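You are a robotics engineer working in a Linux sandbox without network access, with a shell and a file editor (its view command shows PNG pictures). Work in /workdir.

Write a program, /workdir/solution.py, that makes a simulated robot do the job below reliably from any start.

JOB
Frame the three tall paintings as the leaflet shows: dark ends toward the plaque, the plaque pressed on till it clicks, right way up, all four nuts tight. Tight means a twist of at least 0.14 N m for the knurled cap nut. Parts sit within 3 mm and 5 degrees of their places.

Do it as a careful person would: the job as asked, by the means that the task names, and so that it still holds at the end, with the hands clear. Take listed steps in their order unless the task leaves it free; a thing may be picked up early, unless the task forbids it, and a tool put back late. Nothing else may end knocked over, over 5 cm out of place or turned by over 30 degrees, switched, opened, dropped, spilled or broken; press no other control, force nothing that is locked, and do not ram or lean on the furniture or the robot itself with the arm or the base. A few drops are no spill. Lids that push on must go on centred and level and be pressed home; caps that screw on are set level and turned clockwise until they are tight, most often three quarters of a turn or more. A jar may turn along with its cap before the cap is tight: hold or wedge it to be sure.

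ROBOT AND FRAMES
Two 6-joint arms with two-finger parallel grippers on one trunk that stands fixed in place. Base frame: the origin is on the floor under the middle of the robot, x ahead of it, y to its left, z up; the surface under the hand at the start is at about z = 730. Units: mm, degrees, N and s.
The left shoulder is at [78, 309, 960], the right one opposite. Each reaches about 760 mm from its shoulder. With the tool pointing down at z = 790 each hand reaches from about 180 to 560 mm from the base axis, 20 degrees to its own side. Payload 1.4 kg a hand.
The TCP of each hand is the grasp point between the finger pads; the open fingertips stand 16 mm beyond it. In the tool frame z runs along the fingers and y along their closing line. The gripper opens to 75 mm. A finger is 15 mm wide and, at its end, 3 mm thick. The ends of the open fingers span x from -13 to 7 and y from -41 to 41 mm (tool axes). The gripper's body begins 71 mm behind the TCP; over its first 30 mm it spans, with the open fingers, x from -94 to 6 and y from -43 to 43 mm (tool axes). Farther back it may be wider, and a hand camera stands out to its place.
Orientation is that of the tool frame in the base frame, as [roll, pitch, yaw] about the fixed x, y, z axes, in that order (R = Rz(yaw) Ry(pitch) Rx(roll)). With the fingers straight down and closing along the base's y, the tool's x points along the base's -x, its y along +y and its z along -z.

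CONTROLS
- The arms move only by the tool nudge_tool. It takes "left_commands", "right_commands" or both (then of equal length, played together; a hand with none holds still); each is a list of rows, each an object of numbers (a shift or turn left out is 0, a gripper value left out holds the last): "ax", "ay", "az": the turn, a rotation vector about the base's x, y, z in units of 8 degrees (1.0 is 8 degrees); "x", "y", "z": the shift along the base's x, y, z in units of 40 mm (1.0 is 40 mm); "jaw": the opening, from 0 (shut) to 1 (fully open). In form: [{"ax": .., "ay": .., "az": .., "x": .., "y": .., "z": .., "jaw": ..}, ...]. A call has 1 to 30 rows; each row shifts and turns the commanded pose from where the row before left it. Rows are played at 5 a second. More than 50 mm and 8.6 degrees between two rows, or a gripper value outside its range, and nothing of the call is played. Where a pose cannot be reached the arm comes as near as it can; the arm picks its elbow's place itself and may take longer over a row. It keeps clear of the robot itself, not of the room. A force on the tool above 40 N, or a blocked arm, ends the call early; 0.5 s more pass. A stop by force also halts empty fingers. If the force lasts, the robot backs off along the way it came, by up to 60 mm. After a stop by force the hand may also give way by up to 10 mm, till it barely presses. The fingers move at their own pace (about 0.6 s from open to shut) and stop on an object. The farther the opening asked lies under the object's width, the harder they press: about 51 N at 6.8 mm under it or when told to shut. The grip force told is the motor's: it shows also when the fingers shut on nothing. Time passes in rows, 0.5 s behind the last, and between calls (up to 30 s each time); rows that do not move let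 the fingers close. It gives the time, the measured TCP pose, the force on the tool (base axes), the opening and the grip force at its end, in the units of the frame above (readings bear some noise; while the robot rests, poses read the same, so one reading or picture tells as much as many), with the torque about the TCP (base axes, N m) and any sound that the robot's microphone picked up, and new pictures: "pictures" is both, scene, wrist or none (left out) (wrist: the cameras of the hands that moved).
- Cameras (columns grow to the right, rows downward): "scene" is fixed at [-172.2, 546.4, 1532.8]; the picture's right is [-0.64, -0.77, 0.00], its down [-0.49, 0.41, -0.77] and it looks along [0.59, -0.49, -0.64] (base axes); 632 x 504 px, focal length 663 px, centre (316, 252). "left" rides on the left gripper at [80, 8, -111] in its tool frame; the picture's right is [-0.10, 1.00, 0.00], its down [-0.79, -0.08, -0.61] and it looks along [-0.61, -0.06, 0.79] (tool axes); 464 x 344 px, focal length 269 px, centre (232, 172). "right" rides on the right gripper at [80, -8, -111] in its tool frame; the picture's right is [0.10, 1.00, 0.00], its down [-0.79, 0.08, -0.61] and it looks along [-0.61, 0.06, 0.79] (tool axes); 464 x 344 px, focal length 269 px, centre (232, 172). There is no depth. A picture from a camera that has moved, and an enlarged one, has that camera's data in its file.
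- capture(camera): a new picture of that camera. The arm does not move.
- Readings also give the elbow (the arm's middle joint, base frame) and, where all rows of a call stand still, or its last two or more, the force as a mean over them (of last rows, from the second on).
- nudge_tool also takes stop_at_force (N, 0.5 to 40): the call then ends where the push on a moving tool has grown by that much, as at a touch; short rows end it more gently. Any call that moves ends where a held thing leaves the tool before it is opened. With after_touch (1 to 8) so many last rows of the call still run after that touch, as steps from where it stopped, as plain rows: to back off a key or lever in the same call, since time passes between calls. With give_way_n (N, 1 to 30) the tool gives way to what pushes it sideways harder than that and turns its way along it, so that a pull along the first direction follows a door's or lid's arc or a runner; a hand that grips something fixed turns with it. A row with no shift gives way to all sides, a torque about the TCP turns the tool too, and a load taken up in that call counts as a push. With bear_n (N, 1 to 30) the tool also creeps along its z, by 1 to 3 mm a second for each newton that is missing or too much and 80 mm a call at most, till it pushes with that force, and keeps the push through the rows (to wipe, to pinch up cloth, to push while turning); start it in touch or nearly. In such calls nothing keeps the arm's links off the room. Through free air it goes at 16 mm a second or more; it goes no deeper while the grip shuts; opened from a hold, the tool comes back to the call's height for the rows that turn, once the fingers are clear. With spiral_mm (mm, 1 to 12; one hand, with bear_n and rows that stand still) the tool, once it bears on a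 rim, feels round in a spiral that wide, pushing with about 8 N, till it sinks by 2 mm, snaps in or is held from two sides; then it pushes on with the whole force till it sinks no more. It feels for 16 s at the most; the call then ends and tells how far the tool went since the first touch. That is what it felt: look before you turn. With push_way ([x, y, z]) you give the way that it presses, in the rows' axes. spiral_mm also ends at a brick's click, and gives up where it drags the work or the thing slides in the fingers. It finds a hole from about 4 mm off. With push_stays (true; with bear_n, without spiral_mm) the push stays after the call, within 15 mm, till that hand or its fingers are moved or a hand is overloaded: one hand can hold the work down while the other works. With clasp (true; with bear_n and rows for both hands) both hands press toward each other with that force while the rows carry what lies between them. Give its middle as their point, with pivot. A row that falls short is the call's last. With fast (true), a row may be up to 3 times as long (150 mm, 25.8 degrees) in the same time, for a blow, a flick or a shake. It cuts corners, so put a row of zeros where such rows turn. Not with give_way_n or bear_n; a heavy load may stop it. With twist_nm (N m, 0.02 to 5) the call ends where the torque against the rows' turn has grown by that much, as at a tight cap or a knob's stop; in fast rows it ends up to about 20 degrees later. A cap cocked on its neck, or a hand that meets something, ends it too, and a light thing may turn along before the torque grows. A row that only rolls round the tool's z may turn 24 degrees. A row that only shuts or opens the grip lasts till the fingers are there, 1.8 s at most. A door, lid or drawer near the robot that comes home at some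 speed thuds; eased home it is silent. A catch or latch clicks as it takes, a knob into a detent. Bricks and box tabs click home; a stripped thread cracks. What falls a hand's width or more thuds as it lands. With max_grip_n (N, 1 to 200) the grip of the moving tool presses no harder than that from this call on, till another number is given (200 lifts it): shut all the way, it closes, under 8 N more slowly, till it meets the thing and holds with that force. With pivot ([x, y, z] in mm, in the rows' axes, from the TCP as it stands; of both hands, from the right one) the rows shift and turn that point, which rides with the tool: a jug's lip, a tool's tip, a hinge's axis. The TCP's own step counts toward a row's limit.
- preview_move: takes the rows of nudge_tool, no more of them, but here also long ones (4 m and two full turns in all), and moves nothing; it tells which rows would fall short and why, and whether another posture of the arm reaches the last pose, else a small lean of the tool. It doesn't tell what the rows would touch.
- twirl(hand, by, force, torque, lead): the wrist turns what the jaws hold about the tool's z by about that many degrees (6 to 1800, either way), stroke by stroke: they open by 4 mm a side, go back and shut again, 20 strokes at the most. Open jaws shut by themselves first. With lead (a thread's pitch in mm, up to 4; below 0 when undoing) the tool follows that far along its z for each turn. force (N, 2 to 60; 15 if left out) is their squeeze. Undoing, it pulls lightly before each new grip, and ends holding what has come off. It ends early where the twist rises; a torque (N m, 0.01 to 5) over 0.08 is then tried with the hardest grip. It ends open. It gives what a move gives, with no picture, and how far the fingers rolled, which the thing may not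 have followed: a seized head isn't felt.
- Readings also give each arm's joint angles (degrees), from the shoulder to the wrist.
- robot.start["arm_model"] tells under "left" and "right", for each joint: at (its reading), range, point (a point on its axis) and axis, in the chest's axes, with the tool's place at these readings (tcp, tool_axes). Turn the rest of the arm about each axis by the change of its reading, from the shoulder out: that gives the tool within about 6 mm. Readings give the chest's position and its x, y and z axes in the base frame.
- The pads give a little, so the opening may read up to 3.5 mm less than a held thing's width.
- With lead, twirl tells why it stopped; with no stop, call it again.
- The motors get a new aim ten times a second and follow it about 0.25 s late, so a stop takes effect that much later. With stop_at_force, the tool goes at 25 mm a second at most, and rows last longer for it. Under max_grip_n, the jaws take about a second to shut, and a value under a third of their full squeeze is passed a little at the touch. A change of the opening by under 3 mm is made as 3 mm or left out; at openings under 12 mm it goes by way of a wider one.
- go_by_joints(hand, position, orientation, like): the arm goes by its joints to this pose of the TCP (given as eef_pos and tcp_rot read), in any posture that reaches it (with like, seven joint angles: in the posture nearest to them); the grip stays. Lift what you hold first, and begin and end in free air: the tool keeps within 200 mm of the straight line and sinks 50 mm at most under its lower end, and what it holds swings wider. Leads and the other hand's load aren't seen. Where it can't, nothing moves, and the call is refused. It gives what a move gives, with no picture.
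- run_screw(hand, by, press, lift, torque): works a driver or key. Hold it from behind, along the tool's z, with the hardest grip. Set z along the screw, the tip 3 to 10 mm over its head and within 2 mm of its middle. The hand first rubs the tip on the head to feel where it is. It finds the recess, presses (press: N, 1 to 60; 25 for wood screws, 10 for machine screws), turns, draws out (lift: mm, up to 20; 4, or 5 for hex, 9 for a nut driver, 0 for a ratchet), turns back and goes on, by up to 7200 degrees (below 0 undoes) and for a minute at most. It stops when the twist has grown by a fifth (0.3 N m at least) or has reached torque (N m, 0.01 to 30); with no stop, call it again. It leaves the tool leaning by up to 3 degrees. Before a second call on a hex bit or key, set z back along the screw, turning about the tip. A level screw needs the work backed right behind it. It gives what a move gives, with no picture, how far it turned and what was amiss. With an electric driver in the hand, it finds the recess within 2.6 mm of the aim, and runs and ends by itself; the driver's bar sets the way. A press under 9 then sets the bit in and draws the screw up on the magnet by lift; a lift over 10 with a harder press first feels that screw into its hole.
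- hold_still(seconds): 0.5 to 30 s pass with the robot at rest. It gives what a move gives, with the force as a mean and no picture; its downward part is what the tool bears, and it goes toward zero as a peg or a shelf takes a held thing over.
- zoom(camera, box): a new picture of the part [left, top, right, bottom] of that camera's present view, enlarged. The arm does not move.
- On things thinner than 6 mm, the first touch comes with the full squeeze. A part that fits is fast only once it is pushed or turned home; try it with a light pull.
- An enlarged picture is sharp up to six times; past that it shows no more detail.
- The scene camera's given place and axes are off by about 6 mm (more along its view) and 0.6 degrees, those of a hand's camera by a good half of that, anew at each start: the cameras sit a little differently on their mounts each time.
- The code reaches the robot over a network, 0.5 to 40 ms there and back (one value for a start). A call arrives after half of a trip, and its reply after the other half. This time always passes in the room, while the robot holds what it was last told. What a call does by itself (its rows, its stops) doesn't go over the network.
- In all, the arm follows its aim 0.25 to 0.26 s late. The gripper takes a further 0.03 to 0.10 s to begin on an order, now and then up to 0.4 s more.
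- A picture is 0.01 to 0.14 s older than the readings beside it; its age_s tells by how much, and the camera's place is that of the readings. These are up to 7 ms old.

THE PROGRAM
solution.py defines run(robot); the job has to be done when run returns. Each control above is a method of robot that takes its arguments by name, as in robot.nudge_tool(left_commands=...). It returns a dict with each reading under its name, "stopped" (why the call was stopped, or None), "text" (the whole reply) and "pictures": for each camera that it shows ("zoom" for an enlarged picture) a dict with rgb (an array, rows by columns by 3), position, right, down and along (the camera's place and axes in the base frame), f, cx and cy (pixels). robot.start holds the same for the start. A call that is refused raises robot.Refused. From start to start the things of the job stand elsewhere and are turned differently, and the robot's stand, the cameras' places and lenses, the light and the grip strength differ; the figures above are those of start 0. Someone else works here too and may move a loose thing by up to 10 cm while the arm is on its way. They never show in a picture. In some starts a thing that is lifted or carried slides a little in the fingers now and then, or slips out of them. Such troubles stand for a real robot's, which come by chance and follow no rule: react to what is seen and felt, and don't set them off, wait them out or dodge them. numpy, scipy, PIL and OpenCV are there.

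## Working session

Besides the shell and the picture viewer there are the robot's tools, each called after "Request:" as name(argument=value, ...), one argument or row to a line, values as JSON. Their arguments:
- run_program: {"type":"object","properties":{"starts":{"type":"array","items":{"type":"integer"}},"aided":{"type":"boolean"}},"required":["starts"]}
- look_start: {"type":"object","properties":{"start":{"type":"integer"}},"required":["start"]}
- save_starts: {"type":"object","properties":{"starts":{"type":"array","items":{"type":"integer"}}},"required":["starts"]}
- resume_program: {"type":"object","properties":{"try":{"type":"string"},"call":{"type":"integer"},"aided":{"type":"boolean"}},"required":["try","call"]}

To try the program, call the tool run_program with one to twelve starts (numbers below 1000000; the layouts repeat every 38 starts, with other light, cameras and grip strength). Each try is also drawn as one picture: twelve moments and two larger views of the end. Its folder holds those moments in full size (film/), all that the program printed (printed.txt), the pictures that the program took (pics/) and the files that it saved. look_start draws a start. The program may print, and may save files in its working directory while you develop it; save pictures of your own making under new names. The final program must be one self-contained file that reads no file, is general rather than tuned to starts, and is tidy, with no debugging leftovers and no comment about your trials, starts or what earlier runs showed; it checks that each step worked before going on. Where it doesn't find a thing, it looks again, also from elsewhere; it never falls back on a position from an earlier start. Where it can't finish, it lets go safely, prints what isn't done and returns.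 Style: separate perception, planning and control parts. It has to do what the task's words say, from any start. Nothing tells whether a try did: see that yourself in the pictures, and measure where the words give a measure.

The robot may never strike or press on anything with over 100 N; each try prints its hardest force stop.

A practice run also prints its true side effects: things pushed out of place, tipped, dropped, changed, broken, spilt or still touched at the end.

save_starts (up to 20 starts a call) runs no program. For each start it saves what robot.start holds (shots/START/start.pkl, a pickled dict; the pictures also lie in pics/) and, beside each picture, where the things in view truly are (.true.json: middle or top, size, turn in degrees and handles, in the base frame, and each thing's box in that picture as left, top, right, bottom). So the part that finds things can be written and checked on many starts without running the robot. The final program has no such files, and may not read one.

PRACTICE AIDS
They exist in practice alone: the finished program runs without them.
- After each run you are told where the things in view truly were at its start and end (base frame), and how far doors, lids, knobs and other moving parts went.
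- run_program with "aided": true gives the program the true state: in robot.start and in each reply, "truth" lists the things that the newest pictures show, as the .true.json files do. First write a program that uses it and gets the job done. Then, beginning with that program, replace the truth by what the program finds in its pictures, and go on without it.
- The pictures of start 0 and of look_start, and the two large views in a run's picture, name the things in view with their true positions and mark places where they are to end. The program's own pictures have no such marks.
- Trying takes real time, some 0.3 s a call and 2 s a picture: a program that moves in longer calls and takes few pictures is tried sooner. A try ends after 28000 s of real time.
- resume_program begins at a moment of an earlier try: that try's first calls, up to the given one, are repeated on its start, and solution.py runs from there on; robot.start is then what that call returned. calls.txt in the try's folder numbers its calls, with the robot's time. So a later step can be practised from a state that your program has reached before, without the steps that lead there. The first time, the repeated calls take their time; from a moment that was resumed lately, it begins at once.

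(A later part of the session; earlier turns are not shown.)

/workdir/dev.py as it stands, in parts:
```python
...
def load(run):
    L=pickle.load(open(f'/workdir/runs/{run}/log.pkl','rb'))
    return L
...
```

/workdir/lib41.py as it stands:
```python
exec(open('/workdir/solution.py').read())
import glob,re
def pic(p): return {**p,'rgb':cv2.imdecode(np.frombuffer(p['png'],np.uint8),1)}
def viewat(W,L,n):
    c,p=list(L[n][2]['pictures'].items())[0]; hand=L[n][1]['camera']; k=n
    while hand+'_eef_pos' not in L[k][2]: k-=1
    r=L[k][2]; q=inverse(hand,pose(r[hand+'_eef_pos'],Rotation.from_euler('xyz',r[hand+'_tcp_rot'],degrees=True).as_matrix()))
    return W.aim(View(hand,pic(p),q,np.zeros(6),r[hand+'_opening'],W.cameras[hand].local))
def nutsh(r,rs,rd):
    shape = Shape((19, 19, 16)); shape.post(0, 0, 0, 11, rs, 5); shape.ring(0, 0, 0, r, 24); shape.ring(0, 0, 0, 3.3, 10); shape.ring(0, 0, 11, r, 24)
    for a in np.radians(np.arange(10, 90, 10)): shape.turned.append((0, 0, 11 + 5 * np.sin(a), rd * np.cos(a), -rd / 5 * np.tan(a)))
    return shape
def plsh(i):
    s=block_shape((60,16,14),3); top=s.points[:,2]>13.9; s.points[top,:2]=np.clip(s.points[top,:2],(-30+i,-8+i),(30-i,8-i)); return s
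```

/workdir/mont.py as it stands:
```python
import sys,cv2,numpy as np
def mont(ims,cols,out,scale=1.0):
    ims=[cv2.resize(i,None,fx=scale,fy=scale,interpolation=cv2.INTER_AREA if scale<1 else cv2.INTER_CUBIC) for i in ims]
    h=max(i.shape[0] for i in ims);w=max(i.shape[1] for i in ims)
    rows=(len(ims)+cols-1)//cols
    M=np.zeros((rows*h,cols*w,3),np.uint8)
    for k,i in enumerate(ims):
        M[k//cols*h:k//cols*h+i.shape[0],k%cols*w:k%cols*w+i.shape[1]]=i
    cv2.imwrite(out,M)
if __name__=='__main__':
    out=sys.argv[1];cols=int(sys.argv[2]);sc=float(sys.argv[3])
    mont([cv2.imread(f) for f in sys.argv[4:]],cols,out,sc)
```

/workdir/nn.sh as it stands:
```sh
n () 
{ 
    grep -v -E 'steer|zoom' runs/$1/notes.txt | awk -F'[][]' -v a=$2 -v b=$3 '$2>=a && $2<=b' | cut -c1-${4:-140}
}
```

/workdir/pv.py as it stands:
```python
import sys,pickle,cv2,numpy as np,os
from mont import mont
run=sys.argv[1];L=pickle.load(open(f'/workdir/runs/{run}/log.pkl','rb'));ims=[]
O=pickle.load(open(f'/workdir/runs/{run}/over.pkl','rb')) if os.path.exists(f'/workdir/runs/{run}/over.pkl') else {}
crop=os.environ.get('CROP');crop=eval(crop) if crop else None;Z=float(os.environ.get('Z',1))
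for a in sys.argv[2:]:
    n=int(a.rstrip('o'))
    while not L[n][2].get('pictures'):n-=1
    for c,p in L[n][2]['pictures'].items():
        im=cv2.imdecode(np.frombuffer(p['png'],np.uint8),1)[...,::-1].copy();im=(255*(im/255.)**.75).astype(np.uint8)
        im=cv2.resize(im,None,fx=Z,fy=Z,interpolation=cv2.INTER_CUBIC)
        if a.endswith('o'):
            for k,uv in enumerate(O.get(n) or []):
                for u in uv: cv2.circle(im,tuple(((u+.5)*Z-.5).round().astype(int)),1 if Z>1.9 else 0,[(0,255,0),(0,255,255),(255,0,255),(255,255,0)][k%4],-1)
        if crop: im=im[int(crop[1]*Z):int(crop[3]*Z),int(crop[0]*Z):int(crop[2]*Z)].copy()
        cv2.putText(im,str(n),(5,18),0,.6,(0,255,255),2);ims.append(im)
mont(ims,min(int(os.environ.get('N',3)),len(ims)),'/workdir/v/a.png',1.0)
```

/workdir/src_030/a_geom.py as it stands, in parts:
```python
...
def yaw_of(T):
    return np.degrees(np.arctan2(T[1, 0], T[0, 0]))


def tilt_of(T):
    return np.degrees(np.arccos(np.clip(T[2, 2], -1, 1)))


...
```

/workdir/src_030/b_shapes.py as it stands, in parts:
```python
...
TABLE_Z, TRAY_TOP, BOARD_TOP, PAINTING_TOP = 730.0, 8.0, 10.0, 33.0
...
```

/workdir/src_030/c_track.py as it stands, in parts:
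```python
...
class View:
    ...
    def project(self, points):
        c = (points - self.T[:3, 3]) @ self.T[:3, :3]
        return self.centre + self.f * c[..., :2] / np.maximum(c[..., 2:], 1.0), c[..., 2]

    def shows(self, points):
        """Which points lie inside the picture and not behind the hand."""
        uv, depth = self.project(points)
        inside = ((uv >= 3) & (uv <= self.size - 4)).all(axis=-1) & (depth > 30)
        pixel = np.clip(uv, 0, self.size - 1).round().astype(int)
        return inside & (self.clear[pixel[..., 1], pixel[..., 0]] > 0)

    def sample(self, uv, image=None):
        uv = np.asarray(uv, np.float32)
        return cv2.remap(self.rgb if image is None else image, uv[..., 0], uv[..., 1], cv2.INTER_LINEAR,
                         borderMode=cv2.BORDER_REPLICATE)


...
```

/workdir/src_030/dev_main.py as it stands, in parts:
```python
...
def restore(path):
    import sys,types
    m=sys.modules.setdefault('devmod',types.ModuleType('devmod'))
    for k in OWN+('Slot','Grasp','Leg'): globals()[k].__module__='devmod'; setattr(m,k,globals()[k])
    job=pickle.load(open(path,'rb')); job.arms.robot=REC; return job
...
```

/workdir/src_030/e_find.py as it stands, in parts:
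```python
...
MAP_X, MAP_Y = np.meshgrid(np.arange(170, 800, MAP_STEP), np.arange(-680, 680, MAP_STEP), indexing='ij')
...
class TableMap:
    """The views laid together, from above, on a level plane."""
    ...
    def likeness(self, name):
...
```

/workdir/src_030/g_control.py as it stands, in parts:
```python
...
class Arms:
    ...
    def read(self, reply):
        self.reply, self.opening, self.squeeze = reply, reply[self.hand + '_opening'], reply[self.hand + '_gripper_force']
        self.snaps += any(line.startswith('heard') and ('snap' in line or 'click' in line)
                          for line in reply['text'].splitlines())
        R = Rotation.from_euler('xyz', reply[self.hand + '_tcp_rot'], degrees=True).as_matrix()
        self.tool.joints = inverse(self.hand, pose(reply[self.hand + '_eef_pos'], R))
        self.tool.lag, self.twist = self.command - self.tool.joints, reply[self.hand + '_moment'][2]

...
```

View /workdir/v/a.png

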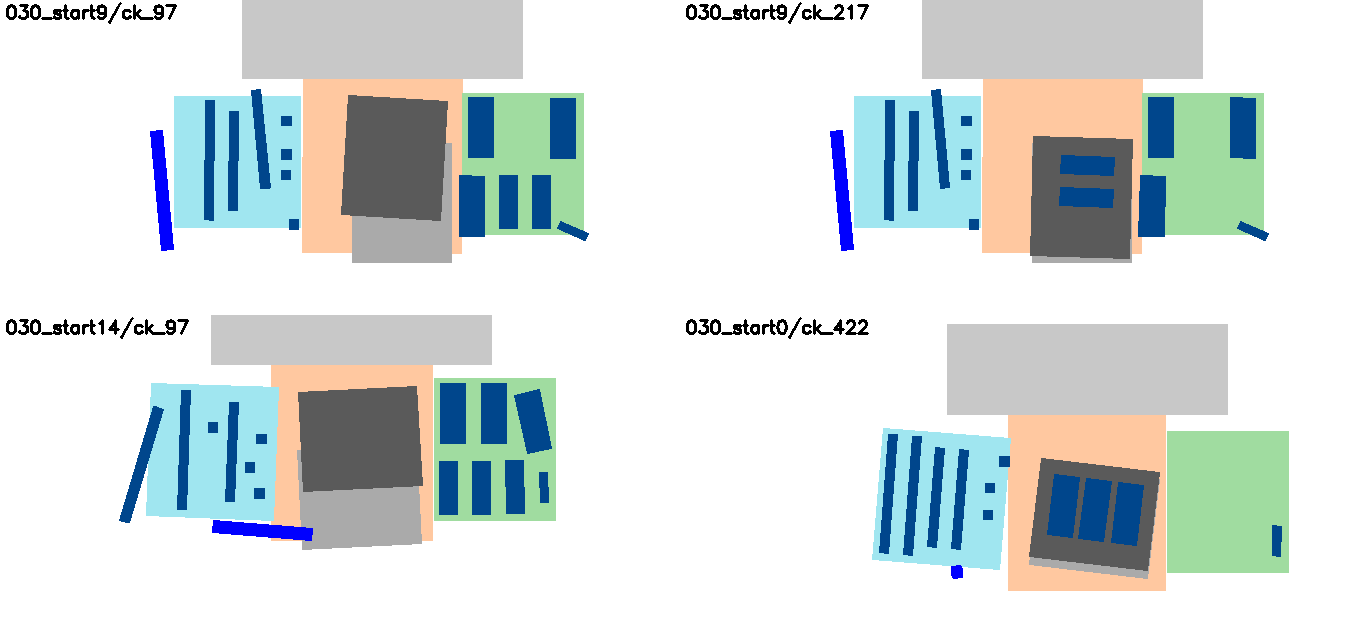

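```bash
cd /workdir; cat > an60.py <<'E'
exec(open('lib41.py').read()); note=lambda *a:None
import sys
run=sys.argv[1]
job=restore(f'runs/{run}/ck_97.pkl');W=job.world
for t in W.things: print(t.kind,t.middle,round(yaw_of(t.T)),round(tilt_of(t.T)))
L=pickle.load(open(f'runs/{run}/log.pkl','rb'))
ns=[n for n in range(1,98) if L[n][0]=='capture']
views=[viewat(W,L,n) for n in ns]
from mont import mont
T=TableMap(views,20,W.casts)
pts=np.dstack([MAP_X,MAP_Y,np.full_like(MAP_X,TABLE_Z+20)]);tot=0;w=1e-9
for v in views:
    ray=pts-v.T[:3,3];wt=v.shows(pts)*(ray[...,2]**2/(ray**2).sum(2))**6
    tot=tot+v.sample(v.project(pts)[0])*wt[...,None];w=w+wt
ims=[np.uint8(tot/w[...,None])[::-1,::-1].copy()]
for k in ('orange painting','cleat'): ims.append(cv2.cvtColor(np.uint8(255*T.likeness(k))[::-1,::-1].copy(),cv2.COLOR_GRAY2RGB))
ims=[cv2.resize(i[60:300,330:],None,fx=1.3,fy=1.3)[...,::-1] for i in ims]
mont(ims,3,'v/a.png',1)
print(W.casts)
E
python3 an60.py 030_start9; cat an21.py | head -40
```

```text
board [ 482.34 -109.99  735.05] 177 0
pink painting [ 542.72 -447.26  745.72] 0 0
orange painting [ 386.86 -264.76  741.42] 180 3
blue painting [ 543.26 -282.6   745.64] 0 0
cleat [ 394.43 -337.98  744.59] 0 0
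cleat [ 394.11 -404.48  744.93] 0 0
long rail [478.07 260.15 749.86] -1 0
short rail [477.7  212.12 749.88] -1 0
long rail [418.14 354.71 739.03] 5 90
short rail [520.93 157.54 749.35] 5 3
plaque [ 336.74 -466.6   745.4 ] 67 1
nut [557.43 106.13 745.78] 0 0
nut [449.   106.89 746.03] 0 0
nut [489.95 105.82 746.03] 0 0
nut [349.47  91.24 747.28] 0 1
{'left': array([ 0.1 ,  0.02, -0.12], dtype=float32), 'right': array([ 0.05, -0.01, -0.04], dtype=float32)}
from devp import *
import sys
ALL=['cleat']*3+['orange painting','pink painting','blue painting','plaque']+['long rail','short rail']*2+['nut']*4
for s in [int(a) for a in sys.argv[1:]] or SET:
    V=survey(s);W=World();TT=true_things(s);t0=time.time()
    for h in BASES:W.fit_mount([v for v in V if v.hand==h])
    ok=find_board(W,V);W.casts={h:colour_cast([W.aim(v) for v in V if v.hand==h],W.board) for h in BASES};t1=time.time()
    if not ok:print(s,'NO BOARD');continue
    find_parts(W,V,ALL);find_fixtures(W,V);t2=time.time()
    print(s,len(W.things),'t',round(t1-t0),round(t2-t1),end=' ');E=[]
    c=lambda k,T:apply(T,[0,0,SHAPES[k].size[2]/2]);pairs=[]
    for k,T,tilt in TT:
        m=[t for t in W.things if t.kind==k and np.linalg.norm(t.middle-c(k,T))<25]
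        if not m:print('MISSING',k,c(k,T).round(),tilt,end='; ');continue
        pairs.append((k,T,tilt,min(m,key=lambda t:np.linalg.norm(t.middle-c(k,T)))))
    A=np.array([p[3].middle for p in pairs]);B=np.array([c(*p[:2]) for p in pairs]);M=cv2.estimateAffinePartial2D(A[:,:2].copy(),B[:,:2].copy(),method=cv2.LMEDS)[0]
    A[:,:2]=A[:,:2]@M[:,:2].T+M[:,2];g=np.degrees(np.arctan2(M[1,0],M[0,0]))
    for (k,T,tilt,m),e in zip(pairs,A-B):
        dy=wrap(yaw_of(m.T)+g-yaw_of(T),360 if k=='board' or 'paint' in k else 180)*(k!='nut');dt=tilt_of(m.T)-tilt
        if k=='board':e[2]=0
        if abs(dy)>2 or abs(dt)>(5 if k!='nut' else 12) or np.abs(e).max()>4:print('BAD',k,c(k,T).round(),e.round(),round(dy),round(tilt_of(m.T)),tilt,end='; ')
    print('std',np.std(A-B,0).round(1),[sorted(sh.size[:2].round().astype(int).tolist()) for sh,T in list(W.fixtures.values())[:3]])
    pickle.dump(W,open(f'/tmp/F{s}.pkl','wb'))
```

View /workdir/v/a.png

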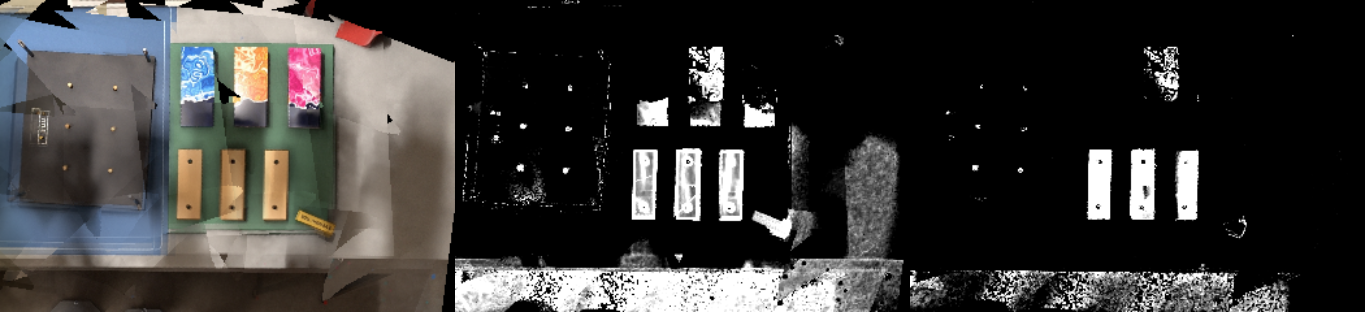

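```bash
cd /workdir; source nn.sh; grep -n "CHECKPOINT\|SETBACK\|=====\|!!\|found" runs/030_start17/notes.txt | cut -d: -f2- | cut -c1-150 | awk -F'[][]' '$2>1000' | head -70
```

```text
[1002] !! zoom None ['2.19 times; it has an f, cx and cy of its own']
[1005] !! zoom None ['2.20 times; it has an f, cx and cy of its own']
[1012] !! zoom None ['2.21 times; it has an f, cx and cy of its own']
[1018] !! zoom None ['2.20 times; it has an f, cx and cy of its own']
[1021] !! zoom None ['2.20 times; it has an f, cx and cy of its own']
[1025] !! zoom None ['2.21 times; it has an f, cx and cy of its own']
[1028] !! zoom None ['2.21 times; it has an f, cx and cy of its own']
[1034] !! zoom None ['2.21 times; it has an f, cx and cy of its own']
[1039] !! zoom None ['2.21 times; it has an f, cx and cy of its own']
[1042] !! zoom None ['2.20 times; it has an f, cx and cy of its own']
[1048] !! zoom None ['2.20 times; it has an f, cx and cy of its own']
[1054] !! zoom None ['2.21 times; it has an f, cx and cy of its own']
[1060] !! zoom None ['2.21 times; it has an f, cx and cy of its own']
[1064] !! zoom None ['2.20 times; it has an f, cx and cy of its own']
[1067] !! zoom None ['2.20 times; it has an f, cx and cy of its own']
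[1084] !! zoom None ['2.20 times; it has an f, cx and cy of its own']
[1097] !! zoom None ['2.19 times; it has an f, cx and cy of its own']
[1112] !! zoom None ['2.20 times; it has an f, cx and cy of its own']
[1124] !! zoom None ['2.19 times; it has an f, cx and cy of its own']
[1136] !! zoom None ['2.20 times; it has an f, cx and cy of its own']
[1152] !! zoom None ['2.19 times; it has an f, cx and cy of its own']
[1164] !! zoom None ['2.19 times; it has an f, cx and cy of its own']
[1180] !! zoom None ['2.19 times; it has an f, cx and cy of its own']
[1192] !! zoom None ['2.19 times; it has an f, cx and cy of its own']
[1192] SETBACK a nut doesn't run down its stud
[1204] !! zoom None ['2.19 times; it has an f, cx and cy of its own']
[1229] !! zoom None ['2.19 times; it has an f, cx and cy of its own']
[1256] !! zoom None ['2.19 times; it has an f, cx and cy of its own']
[1279] !! zoom None ['2.19 times; it has an f, cx and cy of its own']
[1303] !! zoom None ['2.19 times; it has an f, cx and cy of its own']
[1303] CHECKPOINT tight t 1693.1 cpu 80.87
[1313] !! zoom None ['2.19 times; it has an f, cx and cy of its own']
[1318] !! zoom None ['2.19 times; it has an f, cx and cy of its own']
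[1318] ===== nut left True 0.83 33.0 -8 [343.26 145.56 764.82] 0.01
[1324] !! zoom None ['2.20 times; it has an f, cx and cy of its own']
[1327] !! zoom None ['2.20 times; it has an f, cx and cy of its own']
[1331] !! zoom None ['2.19 times; it has an f, cx and cy of its own']
[1334] !! zoom None ['2.19 times; it has an f, cx and cy of its own']
[1341] !! zoom None ['2.19 times; it has an f, cx and cy of its own']
[1347] !! zoom None ['2.19 times; it has an f, cx and cy of its own']
[1350] !! zoom None ['2.19 times; it has an f, cx and cy of its own']
[1354] !! zoom None ['2.19 times; it has an f, cx and cy of its own']
[1357] !! zoom None ['2.19 times; it has an f, cx and cy of its own']
[1360] !! zoom None ['2.19 times; it has an f, cx and cy of its own']
[1365] !! zoom None ['2.19 times; it has an f, cx and cy of its own']
[1368] !! zoom None ['2.19 times; it has an f, cx and cy of its own']
[1380] !! zoom None ['2.19 times; it has an f, cx and cy of its own']
[1393] !! zoom None ['2.21 times; it has an f, cx and cy of its own']
[1405] !! zoom None ['2.19 times; it has an f, cx and cy of its own']
[1418] !! zoom None ['2.19 times; it has an f, cx and cy of its own']
[1430] !! zoom None ['2.20 times; it has an f, cx and cy of its own']
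[1444] !! zoom None ['2.19 times; it has an f, cx and cy of its own']
[1456] !! zoom None ['2.20 times; it has an f, cx and cy of its own']
[1469] !! zoom None ['2.20 times; it has an f, cx and cy of its own']
[1483] !! zoom None ['2.19 times; it has an f, cx and cy of its own']
[1495] !! zoom None ['2.20 times; it has an f, cx and cy of its own']
[1519] !! zoom None ['2.20 times; it has an f, cx and cy of its own']
[1542] !! zoom None ['2.19 times; it has an f, cx and cy of its own']
[1563] !! zoom None ['2.20 times; it has an f, cx and cy of its own']
[1563] CHECKPOINT tight t 2077.4 cpu 91.27
[1568] !! zoom None ['2.20 times; it has an f, cx and cy of its own']
[1573] !! zoom None ['2.20 times; it has an f, cx and cy of its own']
[1573] ===== nut left True 0.67 33.0 -8 [520.11 146.78 764.82] 0.01
[1579] !! zoom None ['2.20 times; it has an f, cx and cy of its own']
[1582] !! zoom None ['2.19 times; it has an f, cx and cy of its own']
[1585] !! zoom None ['2.19 times; it has an f, cx and cy of its own']
[1588] !! zoom None ['2.20 times; it has an f, cx and cy of its own']
[1593] !! nudge_tool stopped in row 8 (left hand): the held thing left the tool; the commanded pose is now the measured one ['stopped in row 8 (left h
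[1595] SETBACK the arm was stopped (stopped in row 8 (left hand): the held thing left the tool; the commanded pose is now the measured one)
[1604] !! zoom None ['2.20 times; it has an f, cx and cy of its own']
```

```bash
cd /workdir; source nn.sh; n 030_start17 1563 1900 170 | grep -v "follow\|ground" | head -90
```

```text
[1563] CHECKPOINT tight t 2077.4 cpu 91.27
[1573]    jumped short rail 0.63 0.82 [ 2.33 -0.89 -3.21 -1.3   0.61 -0.14]
[1573] examine nut [546.13 256.31 746.42] 0.58 2 0.52 0.52 2.35 [546.44 256.58 737.86]
[1573] ===== nut left True 0.67 33.0 -8 [520.11 146.78 764.82] 0.01
[1593] !! nudge_tool stopped in row 8 (left hand): the held thing left the tool; the commanded pose is now the measured one ['stopped in row 8 (left hand): the held thing
[1595] SETBACK the arm was stopped (stopped in row 8 (left hand): the held thing left the tool; the commanded pose is now the measured one)
[1609] examine nut [545.35 258.02 742.  ] 0.0 2 0.01 0.02 0.09 [546.47 257.13 736.97]
[1629] found nut [514.44 269.12 750.33] 3.61 False
[1639]    jumped short rail 0.64 0.78 [ 2.04 -0.72 -3.28 -0.74 -0.66  0.27]
[1639] examine nut [514.3  269.22 750.11] 2.68 2 0.56 0.58 2.17 [514.07 269.29 741.79]
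[1639] ===== nut left True 0.7 33.0 -8 [520.67 147.4  764.82] 0.01
[1663] lifted 0.64 0.68  [1.37 1.02 3.51 0.  ]
[1669] over 0.61 0.75 [ 2.84 -1.44 27.18 -0.57  0.    0.06] [1.39 1.05 3.54 0.01]
[1672] near 0.6 0.75 [ 1.71  1.12 20.61 -0.13  0.15  0.14] [1.39 1.06 3.56 0.01]
[1678] align 0.59 0.75 [ 5.09 -1.62 14.36 -0.33 -0.68 -0.1 ] [1.38 1.07 3.55 0.01]
[1684] align 0.59 0.75 [ 4.65 -2.19 14.32 -0.49 -0.51 -1.17] [1.36 1.08 3.55 0.01]
[1688] align 0.61 0.76 [ 6.05 -1.11 13.02 -0.26 -0.97 -1.82] [1.37 1.08 3.54 0.02]
[1691] land 0.61 0.77 [ 6.13 -1.09 12.79 -0.26 -1.   -1.82] [1.39 1.08 3.66 0.02]
[1691] gauged -3.59 [ 6.13 -1.09 12.79 -0.26 -1.   -1.82]
[1697] align 0.61 0.76 [ 5.8  -1.34 12.95 -0.53 -0.02  0.64] [1.41 1.07 3.68 0.02]
[1703] align 0.59 0.75 [ 5.57 -1.45 13.09 -0.3  -0.43 -0.53] [1.41 1.07 3.75 0.02]
[1709] align 0.6 0.75 [ 2.35 -1.69 13.54 -0.51  0.49  0.98] [1.4  1.07 3.7  0.02]
[1714] align 0.58 0.76 [ 1.22 -1.58 13.55 -0.49  0.77  2.93] [1.37 1.08 3.64 0.03]
[1717] land 0.57 0.76 [ 1.07 -1.58 13.4  -0.58  0.66  2.97] [1.35 1.09 3.62 0.03]
[1720] shaken 0.57 0.77 [ 1.1  -1.58 13.36 -0.69  0.57  3.01] [1.33 1.11 3.54 0.03]
[1720] RETRY
[1726] align 0.58 0.76 [-0.28 -1.07 13.5  -0.56  1.13 -0.46] [1.32 1.13 3.56 0.03]
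[1729] land 0.59 0.77 [-0.33 -1.28 13.21 -0.65  1.08 -0.47] [1.31 1.13 3.54 0.03]
[1732] shaken 0.58 0.77 [-0.28 -1.19 13.19 -0.62  1.01 -0.25] [1.28 1.16 3.49 0.04]
[1732] RETRY
[1738] align 0.57 0.77 [-0.37 -1.41 13.33 -0.69  1.09 -1.29] [1.28 1.17 3.54 0.04]
[1742] align 0.58 0.77 [ 1.19 -0.71 13.39 -0.42  0.57 -0.68] [1.29 1.17 3.57 0.04]
[1748] align 0.56 0.77 [ 1.23 -0.99 13.63 -0.38  0.54  1.17] [1.29 1.17 3.59 0.04]
[1752] align 0.56 0.78 [ 0.27 -1.19 13.56 -0.56  0.85 -1.72] [1.28 1.17 3.59 0.04]
[1755] land 0.57 0.78 [ 0.24 -1.35 13.18 -0.66  0.8  -1.74] [1.26 1.19 3.48 0.04]
[1758] shaken 0.57 0.79 [ 0.22 -1.3  13.12 -0.74  0.7  -1.62] [1.24 1.22 3.41 0.04]
[1758] RETRY
[1764] align 0.55 0.77 [-0.13  0.44 13.34 -0.25  0.9  -0.78] [1.25 1.21 3.46 0.05]
[1767] land 0.56 0.77 [-0.3   0.41 13.07 -0.17  0.83 -0.74] [1.26 1.21 3.57 0.05]
[1770] shaken 0.56 0.78 [-0.25  0.45 13.14  0.    0.76 -0.72] [1.28 1.2  3.69 0.05]
[1770] RETRY
[1775] align 0.6 0.76 [ 5.84 -1.79 13.44 -0.19 -1.09  0.45] [1.32 1.17 3.76 0.05]
[1778] land 0.62 0.77 [ 5.8  -1.49 12.75  0.1  -1.04  0.44] [1.35 1.16 3.83 0.05]
[1778] gauged -3.55 [ 5.8  -1.49 12.75  0.1  -1.04  0.44]
[1784] align 0.59 0.77 [ 3.46 -0.88 13.4   0.08 -0.27  0.38] [1.33 1.15 3.77 0.05]
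[1788] align 0.55 0.79 [ 0.57 -0.5  13.53  0.14  0.48  2.35] [1.31 1.16 3.74 0.05]
[1791] land 0.54 0.79 [ 0.57 -0.52 13.24  0.04  0.51  2.3 ] [1.31 1.15 3.75 0.05]
[1794] shaken 0.55 0.79 [ 0.69 -0.5  13.2   0.25  0.52  2.19] [1.3  1.17 3.71 0.05]
[1794] RETRY
[1800] align 0.56 0.78 [ 0.65 -0.13 13.8   0.2   0.71 -1.49] [1.29 1.18 3.67 0.05]
[1804] align 0.59 0.78 [ 0.3   0.1  13.83  0.27  0.75 -1.28] [1.27 1.2  3.63 0.05]
[1807] land 0.58 0.77 [ 0.17  0.26 13.27  0.39  0.79 -1.28] [1.27 1.19 3.63 0.05]
[1810] shaken 0.58 0.78 [ 0.26  0.34 13.22  0.37  0.81 -1.25] [1.25 1.21 3.54 0.05]
[1810] RETRY
[1816] align 0.57 0.78 [ 2.29 -0.91 13.31  0.25  0.16  0.67] [1.28 1.19 3.55 0.06]
[1821] align 0.55 0.78 [ 0.64 -1.67 13.5  -0.01  0.67 -0.1 ] [1.26 1.2  3.49 0.06]
[1824] land 0.56 0.79 [ 0.62 -1.7  13.25 -0.03  0.71 -0.12] [1.26 1.2  3.45 0.06]
[1827] shaken 0.55 0.79 [ 0.6  -1.71 13.19 -0.01  0.67 -0.05] [1.25 1.21 3.41 0.06]
[1827] RETRY
[1833] align 0.57 0.79 [ 0.5   0.39 13.4   0.45  0.67 -0.97] [1.24 1.22 3.41 0.06]
[1839] align 0.58 0.8 [-0.16  1.36 13.55  0.8   0.66  1.84] [1.23 1.24 3.39 0.06]
[1842] land 0.56 0.79 [-0.21  1.38 13.31  0.69  0.65  1.81] [1.23 1.24 3.37 0.06]
[1845] shaken 0.56 0.8 [-0.13  1.38 13.34  0.76  0.63  1.85] [1.23 1.24 3.36 0.06]
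[1845] RETRY
[1845] SETBACK the nut won't go on
[1857] set down [-1.9   0.51  0.75  0.03 -0.4   0.08]
[1876] examine nut [510.74 268.83 750.08] 1.61 2 0.58 0.57 2.16 [510.36 268.97 741.97]
[1876] ===== nut left True 0.94 33.0 -8 [521.   147.15 764.74] 0.02
[1898] lifted 0.58 0.69  [-0.39 -0.74  3.89 -0.  ]
```

```bash
cd /workdir; N=4 Z=0.75 python3 pv.py 030_start17 1568 1573 1634 1639 1663 1717 1588 1604
```

```text
(no output)
```

View /workdir/v/a.png

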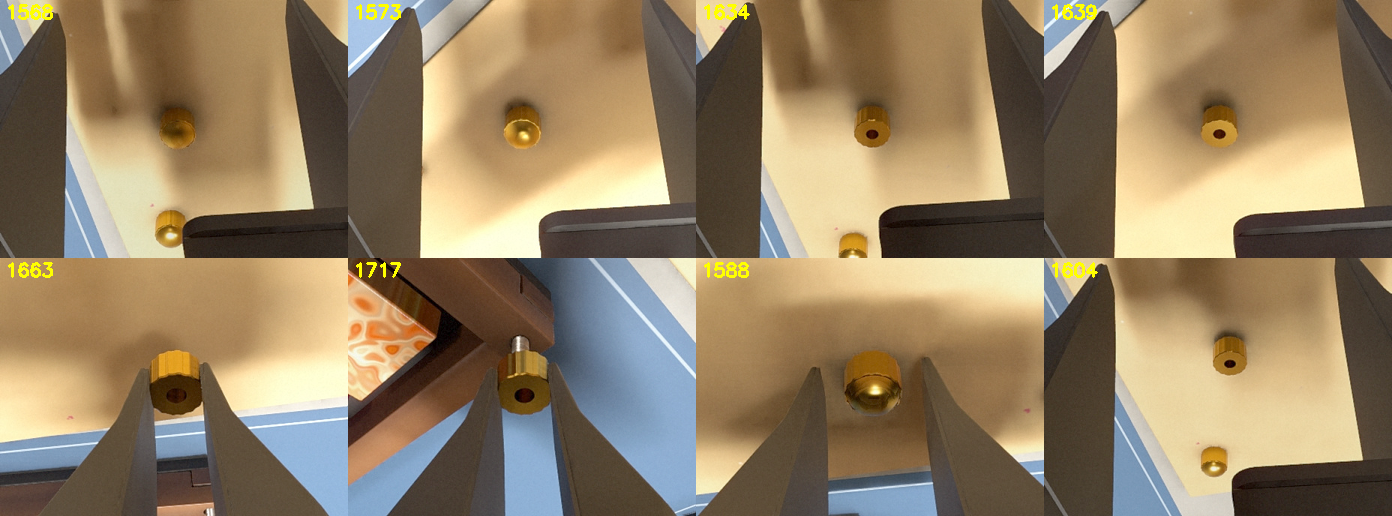

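```bash
cd /workdir; source nn.sh; for s in 5; do echo S $s; k=$(grep -m1 "===== nut" runs/030_start$s/notes.txt | awk -F'[][]' '{print $2}'); n 030_start$s $k 9999 150 | grep -v "follow\|ground\|align\|near\|over \|lifted\|jumped" | sed 's/the commanded pose.*//' | head -120; done
```

```text
S 5
[729] examine nut [582.19 147.84 746.13] 0.28 2 0.73 0.73 4.84 [582.11 147.5  737.77]
[729] ===== nut left False 3.94 33.0 -16 [394.  104.  729.9] 0.0
[764] set down [-1.74  0.    0.21  0.42  0.46 -0.12]
[781] examine nut [392.2  104.65 738.36] 0.5 2 0.66 0.66 3.43 [392.89 104.3  729.09]
[781] ===== nut right True 1.25 29.0 -16 [ 541.32 -159.71  764.98] 0.05
[827] land 0.5 0.76 [-1.12  5.01  9.46  0.02  1.53  1.87] [ 0.96 -1.42  1.93 -0.03]
[827] gauged -0.26 [-0.85  5.08  9.21  0.02  1.53  1.87]
[841] land 0.52 0.77 [-0.45 -0.78  6.17 -0.77  2.03  3.51] [ 0.89 -1.22  2.58 -0.04]
[847] strokes right 190 -8
[858] stroke 5.47 [0.03] 17.9 -90.84 0.52 0.77
[870] stroke 5.1 [0.06] 17.4 -90.67 0.52 0.77
[882] stroke 4.75 [0.09] 16.8 -90.79 0.52 0.77
[894] stroke 4.31 [0.11] 16.8 -90.86 0.52 0.77
[906] stroke 3.99 [0.08] 16.8 -91.0 0.52 0.77
[918] stroke 3.6 [0.09] 17.4 -91.22 0.52 0.77
[930] stroke 3.2 [0.06] 17.9 -91.6 0.52 0.77
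[942] stroke 2.76 [0.08] 17.9 -91.78 0.52 0.77
[966] stroke 2.29 [0.04 0.07 0.09 0.1  0.05 0.09 0.08 0.08 0.08 0.09 0.09 0.06] 17.4 -91.83 0.52 0.77
[993] stroke 2.05 [0.09 0.11 0.09 0.09 0.07 0.06 0.07 0.07 0.09 0.09 0.05 0.05] 16.8 -91.85 0.52 0.77
[1018] stroke 1.45 [0.11 0.05 0.06 0.05 0.1  0.08 0.11 0.1  0.07 0.09 0.09 0.21] 16.8 -91.86 0.52 0.77
[1038] stroke 1.11 [0.25 0.43 0.3  0.12 0.4 ] 17.1 -91.94 0.52 0.77
[1045] CHECKPOINT tight t 1321.6 cpu 71.82
[1060] examine nut [511.88 154.94 746.12] 0.56 2 0.55 0.55 2.49 [511.15 154.84 738.33]
[1060] ===== nut left True 0.8 33.0 -8 [365.28  63.88 765.  ] 0.05
[1101] land 0.55 0.75 [ 5.49 -0.22  9.97  0.94 -1.   -1.18] [0.97 0.74 1.87 0.03]
[1101] gauged -0.77 [ 5.44 -0.86  9.22  0.93 -1.   -1.18]
[1110] land 0.56 0.75 [ 0.03 -0.06  6.3   1.34  0.2   0.68] [0.67 1.33 2.03 0.04]
[1116] strokes left 190 -8
[1126] stroke 5.76 [0.06] 17.9 -91.96 0.56 0.75
[1138] stroke 5.35 [0.1] 17.4 -92.22 0.56 0.75
[1150] stroke 4.78 [0.1] 16.8 -92.23 0.56 0.75
[1162] stroke 4.41 [0.05] 16.8 -92.61 0.56 0.75
[1174] stroke 4.01 [0.07] 16.8 -92.62 0.56 0.75
[1189] stroke 3.53 [0.05] 16.8 -92.84 0.56 0.75
[1203] stroke 3.13 [0.12] 16.8 -93.1 0.56 0.75
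[1215] stroke 2.88 [0.08] 17.4 -93.12 0.56 0.75
[1227] stroke 2.52 [0.04] 17.9 -93.18 0.56 0.75
[1250] stroke 1.99 [0.07 0.11 0.11 0.09 0.05 0.13 0.11 0.09 0.11 0.09 0.05 0.09] 17.9 -93.15 0.56 0.75
[1273] stroke 1.63 [0.06 0.1  0.09 0.06 0.11 0.13 0.08 0.1  0.09 0.09 0.08 0.06] 17.6 -93.37 0.56 0.75
[1292] stroke 1.28 [0.07 0.24 0.34 0.41 0.18 0.23 0.38] 17.4 -93.35 0.56 0.75
[1299] CHECKPOINT tight t 1695.1 cpu 83.0
[1309] examine nut [637.48 135.55 745.76] 0.44 2 0.73 0.72 3.79 [639.01 135.56 737.15]
[1309] ===== nut left True 2.94 33.0 -32 [551.84  56.98 764.89] 0.03
[1314] SETBACK the nut is no longer where it was
[1328] examine nut [637.4  135.6  745.84] 0.24 2 0.0 0.0 0.14 [636.93 135.72 737.5 ]
[1348] found nut [654.81 190.13 745.06] 0.63 False
[1358] examine nut [654.41 189.97 744.83] 1.5 2 0.71 0.68 2.57 [655.98 189.43 736.21]
[1358] ===== nut left True 3.09 33.0 -32 [551.85  57.07 764.91] 0.03
[1408] land 0.58 0.73 [0.88 4.8  9.26 1.17 2.01 1.56] [ 0.15 -0.12  2.59  0.12]
[1408] gauged -0.06 [0.98 4.78 9.2  1.17 2.01 1.56]
[1435] land 0.54 0.74 [-0.16  0.51  6.2   0.79  3.21 -0.36] [ 0.62 -0.51  3.67  0.19]
[1441] strokes left 120 -24
[1453] grip -19.0
[1455] SETBACK the fingers missed the nut
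[1462] strokes left 120 -24
[1474] !! nudge_tool stopped in row 1 (left hand): the held thing left the tool; 
[1476] SETBACK the arm was stopped (stopped in row 1 (left hand): the held thing left the tool; 
[1485] strokes left 100 -24
[1497] stroke 7.7 [0.15] 16.8 -94.64 0.69 0.69
[1510] stroke 7.06 [0.09] 16.8 -96.06 0.69 0.69
[1526] stroke 6.65 [0.09] 16.5 -97.68 0.69 0.69
[1534] SETBACK the nut isn't seen on its stud
[1551] examine nut [574.76  36.53 778.14] 2.02 2 0.64 0.63 0.99 [576.1   33.89 769.37]
[1561] examine nut [432.05 231.29 746.32] 0.18 2 0.52 0.54 2.64 [433.87 230.95 736.97]
[1561] SETBACK no nut can be taken
[1575] examine nut [575.23  34.99 777.73] 1.76 2 0.65 0.65 2.97 [575.26  33.59 770.08]
[1575] strokes left 90 -32
[1588] stroke 6.55 [0.07] 16.5 -100.42 0.65 0.65
[1601] stroke 6.23 [0.13] 16.8 -101.1 0.65 0.65
[1614] stroke 5.77 [0.12] 16.8 -101.05 0.65 0.65
[1628] stroke 5.39 [0.12] 16.8 -101.8 0.65 0.65
[1640] stroke 5.17 [0.15] 16.8 -102.4 0.65 0.65
[1652] stroke 4.85 [0.09] 16.5 -103.6 0.65 0.65
[1666] stroke 4.44 [0.09] 16.5 -104.45 0.65 0.65
[1682] stroke 4.17 [0.11] 16.5 -104.98 0.65 0.65
[1696] stroke 3.81 [0.14] 16.8 -103.72 0.65 0.65
[1712] stroke 3.7 [0.11] 16.5 -104.5 0.65 0.65
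[1726] stroke 3.65 [0.11] 16.5 -103.65 0.65 0.65
[1742] stroke 3.41 [0.11] 16.8 -103.01 0.65 0.65
[1757] stroke 3.05 [0.1] 16.5 -102.11 0.65 0.65
[1771] stroke 2.66 [0.12] 17.6 -102.74 0.65 0.65
[1787] stroke 2.55 [0.12] 17.4 -103.01 0.65 0.65
[1805] stroke 2.19 [0.13 0.1  0.1  0.11 0.14 0.12] 17.4 -102.27 0.65 0.65
[1824] !! nudge_tool stopped in row 1 (left hand): the held thing left the tool; 
[1826] stroke 2.14 [0.09 0.12 0.14] 0.0 -103.1 0.65 0.65
[1847] stroke 1.84 [0.11 0.11 0.1  0.13 0.15 0.1 ] 17.9 -103.16 0.65 0.65
[1865] stroke 1.58 [0.13 0.11 0.11 0.13 0.13 0.15] 17.9 -103.93 0.65 0.65
[1885] stroke 1.36 [0.17 0.13 0.1  0.1  0.15 0.12] 16.5 -102.61 0.65 0.65
[1904] stroke 1.23 [0.15 0.12 0.16 0.17 0.17 0.18] 16.8 -102.45 0.65 0.65
[1922] stroke 0.89 [0.11 0.12 0.17 0.26 0.47 0.4 ] 17.4 -103.44 0.65 0.65
[1929] SETBACK the nut isn't seen on its stud
[1946] examine nut [590.3   33.   772.75] 2.25 2 0.6 0.61 2.49 [590.43  33.83 764.51]
[1946] strokes left 70 -32
[1962] stroke 0.98 [0.11 0.42 0.1  0.27] 16.2 -104.1 0.67 0.67
[1977] !! nudge_tool stopped in row 4 (left hand): the held thing left the tool; 
[1978] !! go_by_joints stopped (left hand): the held thing left the tool; 
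[1979] stroke 0.93 [0.12 0.42] 0.0 -104.11 0.67 0.67
[1995] !! nudge_tool stopped in row 4 (left hand): the held thing left the tool; 
[1996] !! go_by_joints stopped (left hand): the held thing left the tool; 
[1997] stroke 0.83 [0.13 0.46] 0.0 -104.26 0.67 0.67
[2012] stroke 0.86 [0.14 0.46 0.25 0.19] 16.8 -104.48 0.67 0.67
[2031] !! nudge_tool stopped in row 2 (left hand): the held thing left the tool; 
[2033] stroke 0.83 [0.12 0.42 0.11] 0.0 -104.59 0.67 0.67
[2050] stroke 0.72 [0.18 0.41 0.27 0.15] 16.8 -104.81 0.67 0.67
[2068] stroke 0.72 [0.18 0.45 0.32 0.16] 16.8 -104.75 0.67 0.67
[2075] CHECKPOINT tight t 2660.5 cpu 109.15
[2085] examine nut [434.48 230.65 745.55] 2.16 2 0.59 0.58 1.83 [434.78 230.44 737.02]
[2085] ===== nut left True 1.38 33.0 -16 [ 360.23 -134.02  765.03] 0.02
[2127] land 0.51 0.75 [ 4.76  0.28  9.07  0.95 -0.57  1.22] [1.17 0.19 0.75 0.04]
[2127] gauged 0.13 [ 4.76  0.41  9.2   0.95 -0.57  1.22]
[2136] land 0.52 0.78 [-0.89  0.37  6.37  1.71  0.71 -0.13] [1.3  0.06 1.22 0.06]
[2142] strokes right 190 -8
[2160] stroke 5.2 [0.05] 17.9 -104.77 0.52 0.78
[2172] stroke 5.21 [0.09] 17.9 -105.11 0.52 0.78
[2186] stroke 4.8 [0.04] 17.6 -105.21 0.52 0.78
[2198] stroke 4.41 [0.08] 16.8 -105.54 0.52 0.78
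[2212] stroke 4.07 [0.04] 16.8 -105.71 0.52 0.78
[2226] stroke 3.58 [0.07] 17.1 -105.9 0.52 0.78
[2240] stroke 3.23 [0.07] 17.4 -106.1 0.52 0.78
[2253] stroke 2.82 [0.1] 17.9 -106.43 0.52 0.78
```

```bash
cd /workdir; source nn.sh; for s in 19 32 2 17; do echo S $s; n 030_start$s 0 $([ $s = 17 ] && echo 1320 || echo 9999) 130 | grep  "SETBACK\|!!\|=====\|strokes\|CHECKPOINT tight\|RETRY\|found\|lost" | sed 's/the commanded pose.*//; s/===== //' | awk '/RETRY/{r++;next}{if(r)printf "(%d retries)\n",r; r=0; print}' ; done
```

```text
S 19
[128] cleat right True 0.84 46.0 0 [ 321.2  -124.69  740.01] 0.0
[173] cleat right True 0.75 50.0 0 [ 385.09 -121.46  740.04] 0.02
[220] cleat right True 0.73 50.0 0 [ 449.05 -118.58  740.04] 0.03
[275] orange painting right True 0.58 64.0 -8 [ 321.35 -124.78  747.09] 0.02
[319] pink painting right True 1.01 64.0 0 [ 385.4  -121.44  747.13] 0.03
[368] blue painting right True 0.58 64.0 -8 [ 449.42 -118.35  747.13] 0.03
[423] plaque right True 1.2 74.0 0 [ 388.59 -197.2   740.21] 0.03
[464] !! nudge_tool None ['heard: snap']
[485] long rail left True 0.63 32.0 0 [381.44 -40.79 740.12] 0.04
[540] long rail left False 2.29 32.0 0 [362.   8. 730.] 0.0
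[573] long rail right True 0.47 32.0 0 [ 390.02 -221.32  740.25] 0.05
[632] short rail right True 0.75 32.0 -8 [ 495.3  -126.93  740.18] 0.04
[737] found short rail [396.88 233.37 750.46] 0.22 False
[741] short rail left True 0.65 32.0 -8 [ 276.15 -136.78  740.23] 0.06
(2 retries)
[854] nut right True 1.28 33.0 -16 [491.77 -36.34 764.77] 0.08
[915] strokes left 110 -24
[1253] !! nudge_tool stopped in row 4 (left hand): the held thing left the tool; 
[1272] !! nudge_tool stopped in row 4 (left hand): the held thing left the tool; 
[1300] CHECKPOINT tight t 1662.4 cpu 76.74
[1310] nut right True 0.89 33.0 0 [ 278.72 -223.47  765.05] 0.08
[1380] strokes right 190 0
[1582] CHECKPOINT tight t 2073.0 cpu 89.2
[1588] !! nudge_tool None ["left hand out of reach, approached as far as the arm can: row 17 (row 17: the arm would meet the robot
[1590] REFUSED it found no way there; nothing moved
[1603] nut left False 5.5 33.0 53 [266.19 116.62 741.88] 25.0
[1649] nut left True 0.95 33.0 -8 [276.85 -46.77 764.73] 0.09
[1708] strokes left 190 0
[1881] CHECKPOINT tight t 2504.3 cpu 103.68
[1891] nut right True 1.22 33.0 0 [ 498.7 -221.2  765. ] 0.1
[1966] strokes right 180 -32
[2205] !! nudge_tool stopped in row 3 (right hand): the held thing left the tool; 
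[2214] CHECKPOINT tight t 2951.4 cpu 118.58
S 32
[127] cleat right True 1.26 50.0 -16 [464.85  40.18 740.02] 0.01
[178] cleat right True 0.73 50.0 -8 [400.9   40.17 740.1 ] 0.03
[227] cleat right True 0.73 50.0 0 [337.22  40.28 740.17] 0.04
[278] orange painting right False 2.47 64.0 -8 [ 394. -168.  738.] 0.0
[311] orange painting right True 1.04 64.0 -16 [465.78  40.22 747.15] 0.04
[372] pink painting right False 1.44 64.0 -8 [ 538. -264.  738.] 0.0
[405] pink painting right True 0.57 64.0 -8 [401.34  39.85 747.19] 0.04
[457] blue painting right False 1.91 64.0 -16 [ 538. -184.  738.] 0.0
[491] blue painting right True 0.67 64.0 0 [337.25  40.91 747.23] 0.04
[543] plaque right True 2.11 30.0 -24 [401.42 116.71 740.17] 0.04
[592] !! nudge_tool None ['heard: snap']
[612] long rail left True 0.7 32.0 0 [401.07 -40.15 740.29] 0.03
[678] long rail left True 0.47 32.0 -8 [401.2  140.3  740.17] 0.03
[728] short rail left True 0.63 32.0 -8 [291.08  50.2  740.24] 0.03
[777] short rail left True 0.66 32.0 -8 [511.49  49.98 740.2 ] 0.03
[833] nut left True 0.9 33.0 -8 [292.05 -40.26 765.05] 0.01
[919] strokes right 190 0
[1113] CHECKPOINT tight t 1424.6 cpu 70.15
[1128] nut left True 0.82 33.0 -8 [511.72 139.45 764.97] 0.03
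[1192] strokes left 190 0
[1377] CHECKPOINT tight t 1820.5 cpu 79.75
[1387] nut left True 2.04 33.0 -24 [510.24 -42.98 764.99] 0.04
(3 retries)
[1525] strokes right 170 -16
[1644] SETBACK a nut doesn't run down its stud
[1651] nut right True 1.08 33.0 -16 [510.28 -37.   764.91] 0.04
[1678] SETBACK the nut has slid too far in the fingers
[1709] nut right True 1.22 33.0 -16 [507.84 -40.84 764.93] 0.05
[1796] strokes right 190 -8
[1918] CHECKPOINT tight t 2487.9 cpu 103.06
[1938] nut left False 2.86 33.0 74 [359.39 347.91 743.44] 36.0
[1986] nut left True 0.87 33.0 -8 [294.43 145.93 764.8 ] 0.04
[2043] strokes right 190 -8
[2259] CHECKPOINT tight t 2971.0 cpu 119.2
S 2
[101] short rail left False 1.51 [506. 280. 738.] 0.0
[164] cleat right True 0.73 50.0 -8 [433.05 -27.7  740.04] 0.01
[211] cleat right True 0.79 50.0 -8 [432.22  35.75 740.13] 0.02
[271] cleat right True 1.69 50.0 -16 [431.57  99.52 740.14] 0.02
[313] orange painting right False 2.07 64.0 -16 [ 474. -232.  738.] 0.0
[348] orange painting right True 0.58 64.0 0 [433.04 -28.14 747.2 ] 0.01
[399] pink painting right False 1.93 64.0 -16 [ 554. -296.  738.] 0.0
[436] pink painting right True 0.58 64.0 -8 [432.54  35.56 747.21] 0.01
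[488] blue painting right False 3.19 64.0 -16 [ 554. -232.  738.] 0.0
[528] blue painting right True 1.49 64.0 -16 [432.12  99.91 747.22] 0.01
[577] plaque right True 2.43 74.0 -24 [508.45  36.57 740.21] 0.01
(1 retries)
[649] !! nudge_tool None ['heard: snap']
[669] long rail left True 0.65 32.0 0 [351.84  34.82 740.25] 0.01
[735] long rail left True 0.84 32.0 -16 [532.59  36.46 740.21] 0.0
(2 retries)
[837] short rail left True 0.59 32.0 0 [441.4  145.16 740.14] 0.02
[892] short rail left True 0.86 32.0 -8 [443.44 -74.6  740.19] 0.01
[950] nut left True 0.81 33.0 -8 [350.95 144.31 764.98] 0.0
[1015] strokes left 190 0
[1191] CHECKPOINT tight t 1559.5 cpu 77.83
[1201] nut left True 3.03 33.0 -32 [533.31 -73.35 764.96] 0.02
[1276] strokes right 190 -8
[1503] CHECKPOINT tight t 2010.6 cpu 90.44
[1518] nut left True 0.83 33.0 0 [349.42 -75.11 764.9 ] 0.03
[1596] strokes left 190 -8
[1783] CHECKPOINT tight t 2424.8 cpu 102.55
[1793] nut left True 1.86 33.0 -24 [531.85 142.84 764.78] 0.04
[1853] strokes left 190 -8
[2074] CHECKPOINT tight t 2851.2 cpu 110.97
S 17
[131] cleat right True 1.82 46.0 -24 [441.43  99.95 740.02] 0.01
(1 retries)
[190] cleat right True 0.85 50.0 -8 [442.63  36.68 740.  ] 0.03
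[241] cleat right True 0.73 50.0 -8 [443.65 -27.08 740.06] 0.04
[290] orange painting right True 1.54 64.0 -24 [442.44 100.98 746.99] 0.02
[317] SETBACK the orange painting doesn't sit well in the fingers
[341] orange painting right True 1.54 64.0 -24 [442.22 101.12 747.02] 0.01
[395] pink painting right True 1.0 64.0 -16 [443.17  36.91 747.04] 0.0
[459] blue painting right True 1.39 64.0 -16 [444.2  -27.1  747.04] 0.01
[529] SETBACK the plaque's title can't be read
[548] plaque right True 1.38 74.0 -8 [367.65  36.14 740.05] 0.01
(1 retries)
[624] !! nudge_tool None ['heard: snap']
[644] long rail left True 0.78 32.0 -8 [523.29  37.91 740.05] 0.01
[708] long rail left True 0.47 32.0 -8 [344.17  34.98 740.04] 0.0
[767] short rail left True 0.66 32.0 -8 [434.76 -74.91 740.07] 0.01
(2 retries)
[877] short rail left True 0.59 32.0 0 [432.35 145.22 740.07] 0.01
[930] nut left True 2.81 33.0 -32 [523.94 -73.73 764.85] 0.01
[961] SETBACK the nut has slid too far in the fingers
[991] nut left True 4.24 33.0 -32 [523.71 -73.17 764.83] 0.01
[1073] strokes right 190 -8
[1192] SETBACK a nut doesn't run down its stud
[1199] strokes right 190 -8
[1303] CHECKPOINT tight t 1693.1 cpu 80.87
[1318] nut left True 0.83 33.0 -8 [343.26 145.56 764.82] 0.01
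```

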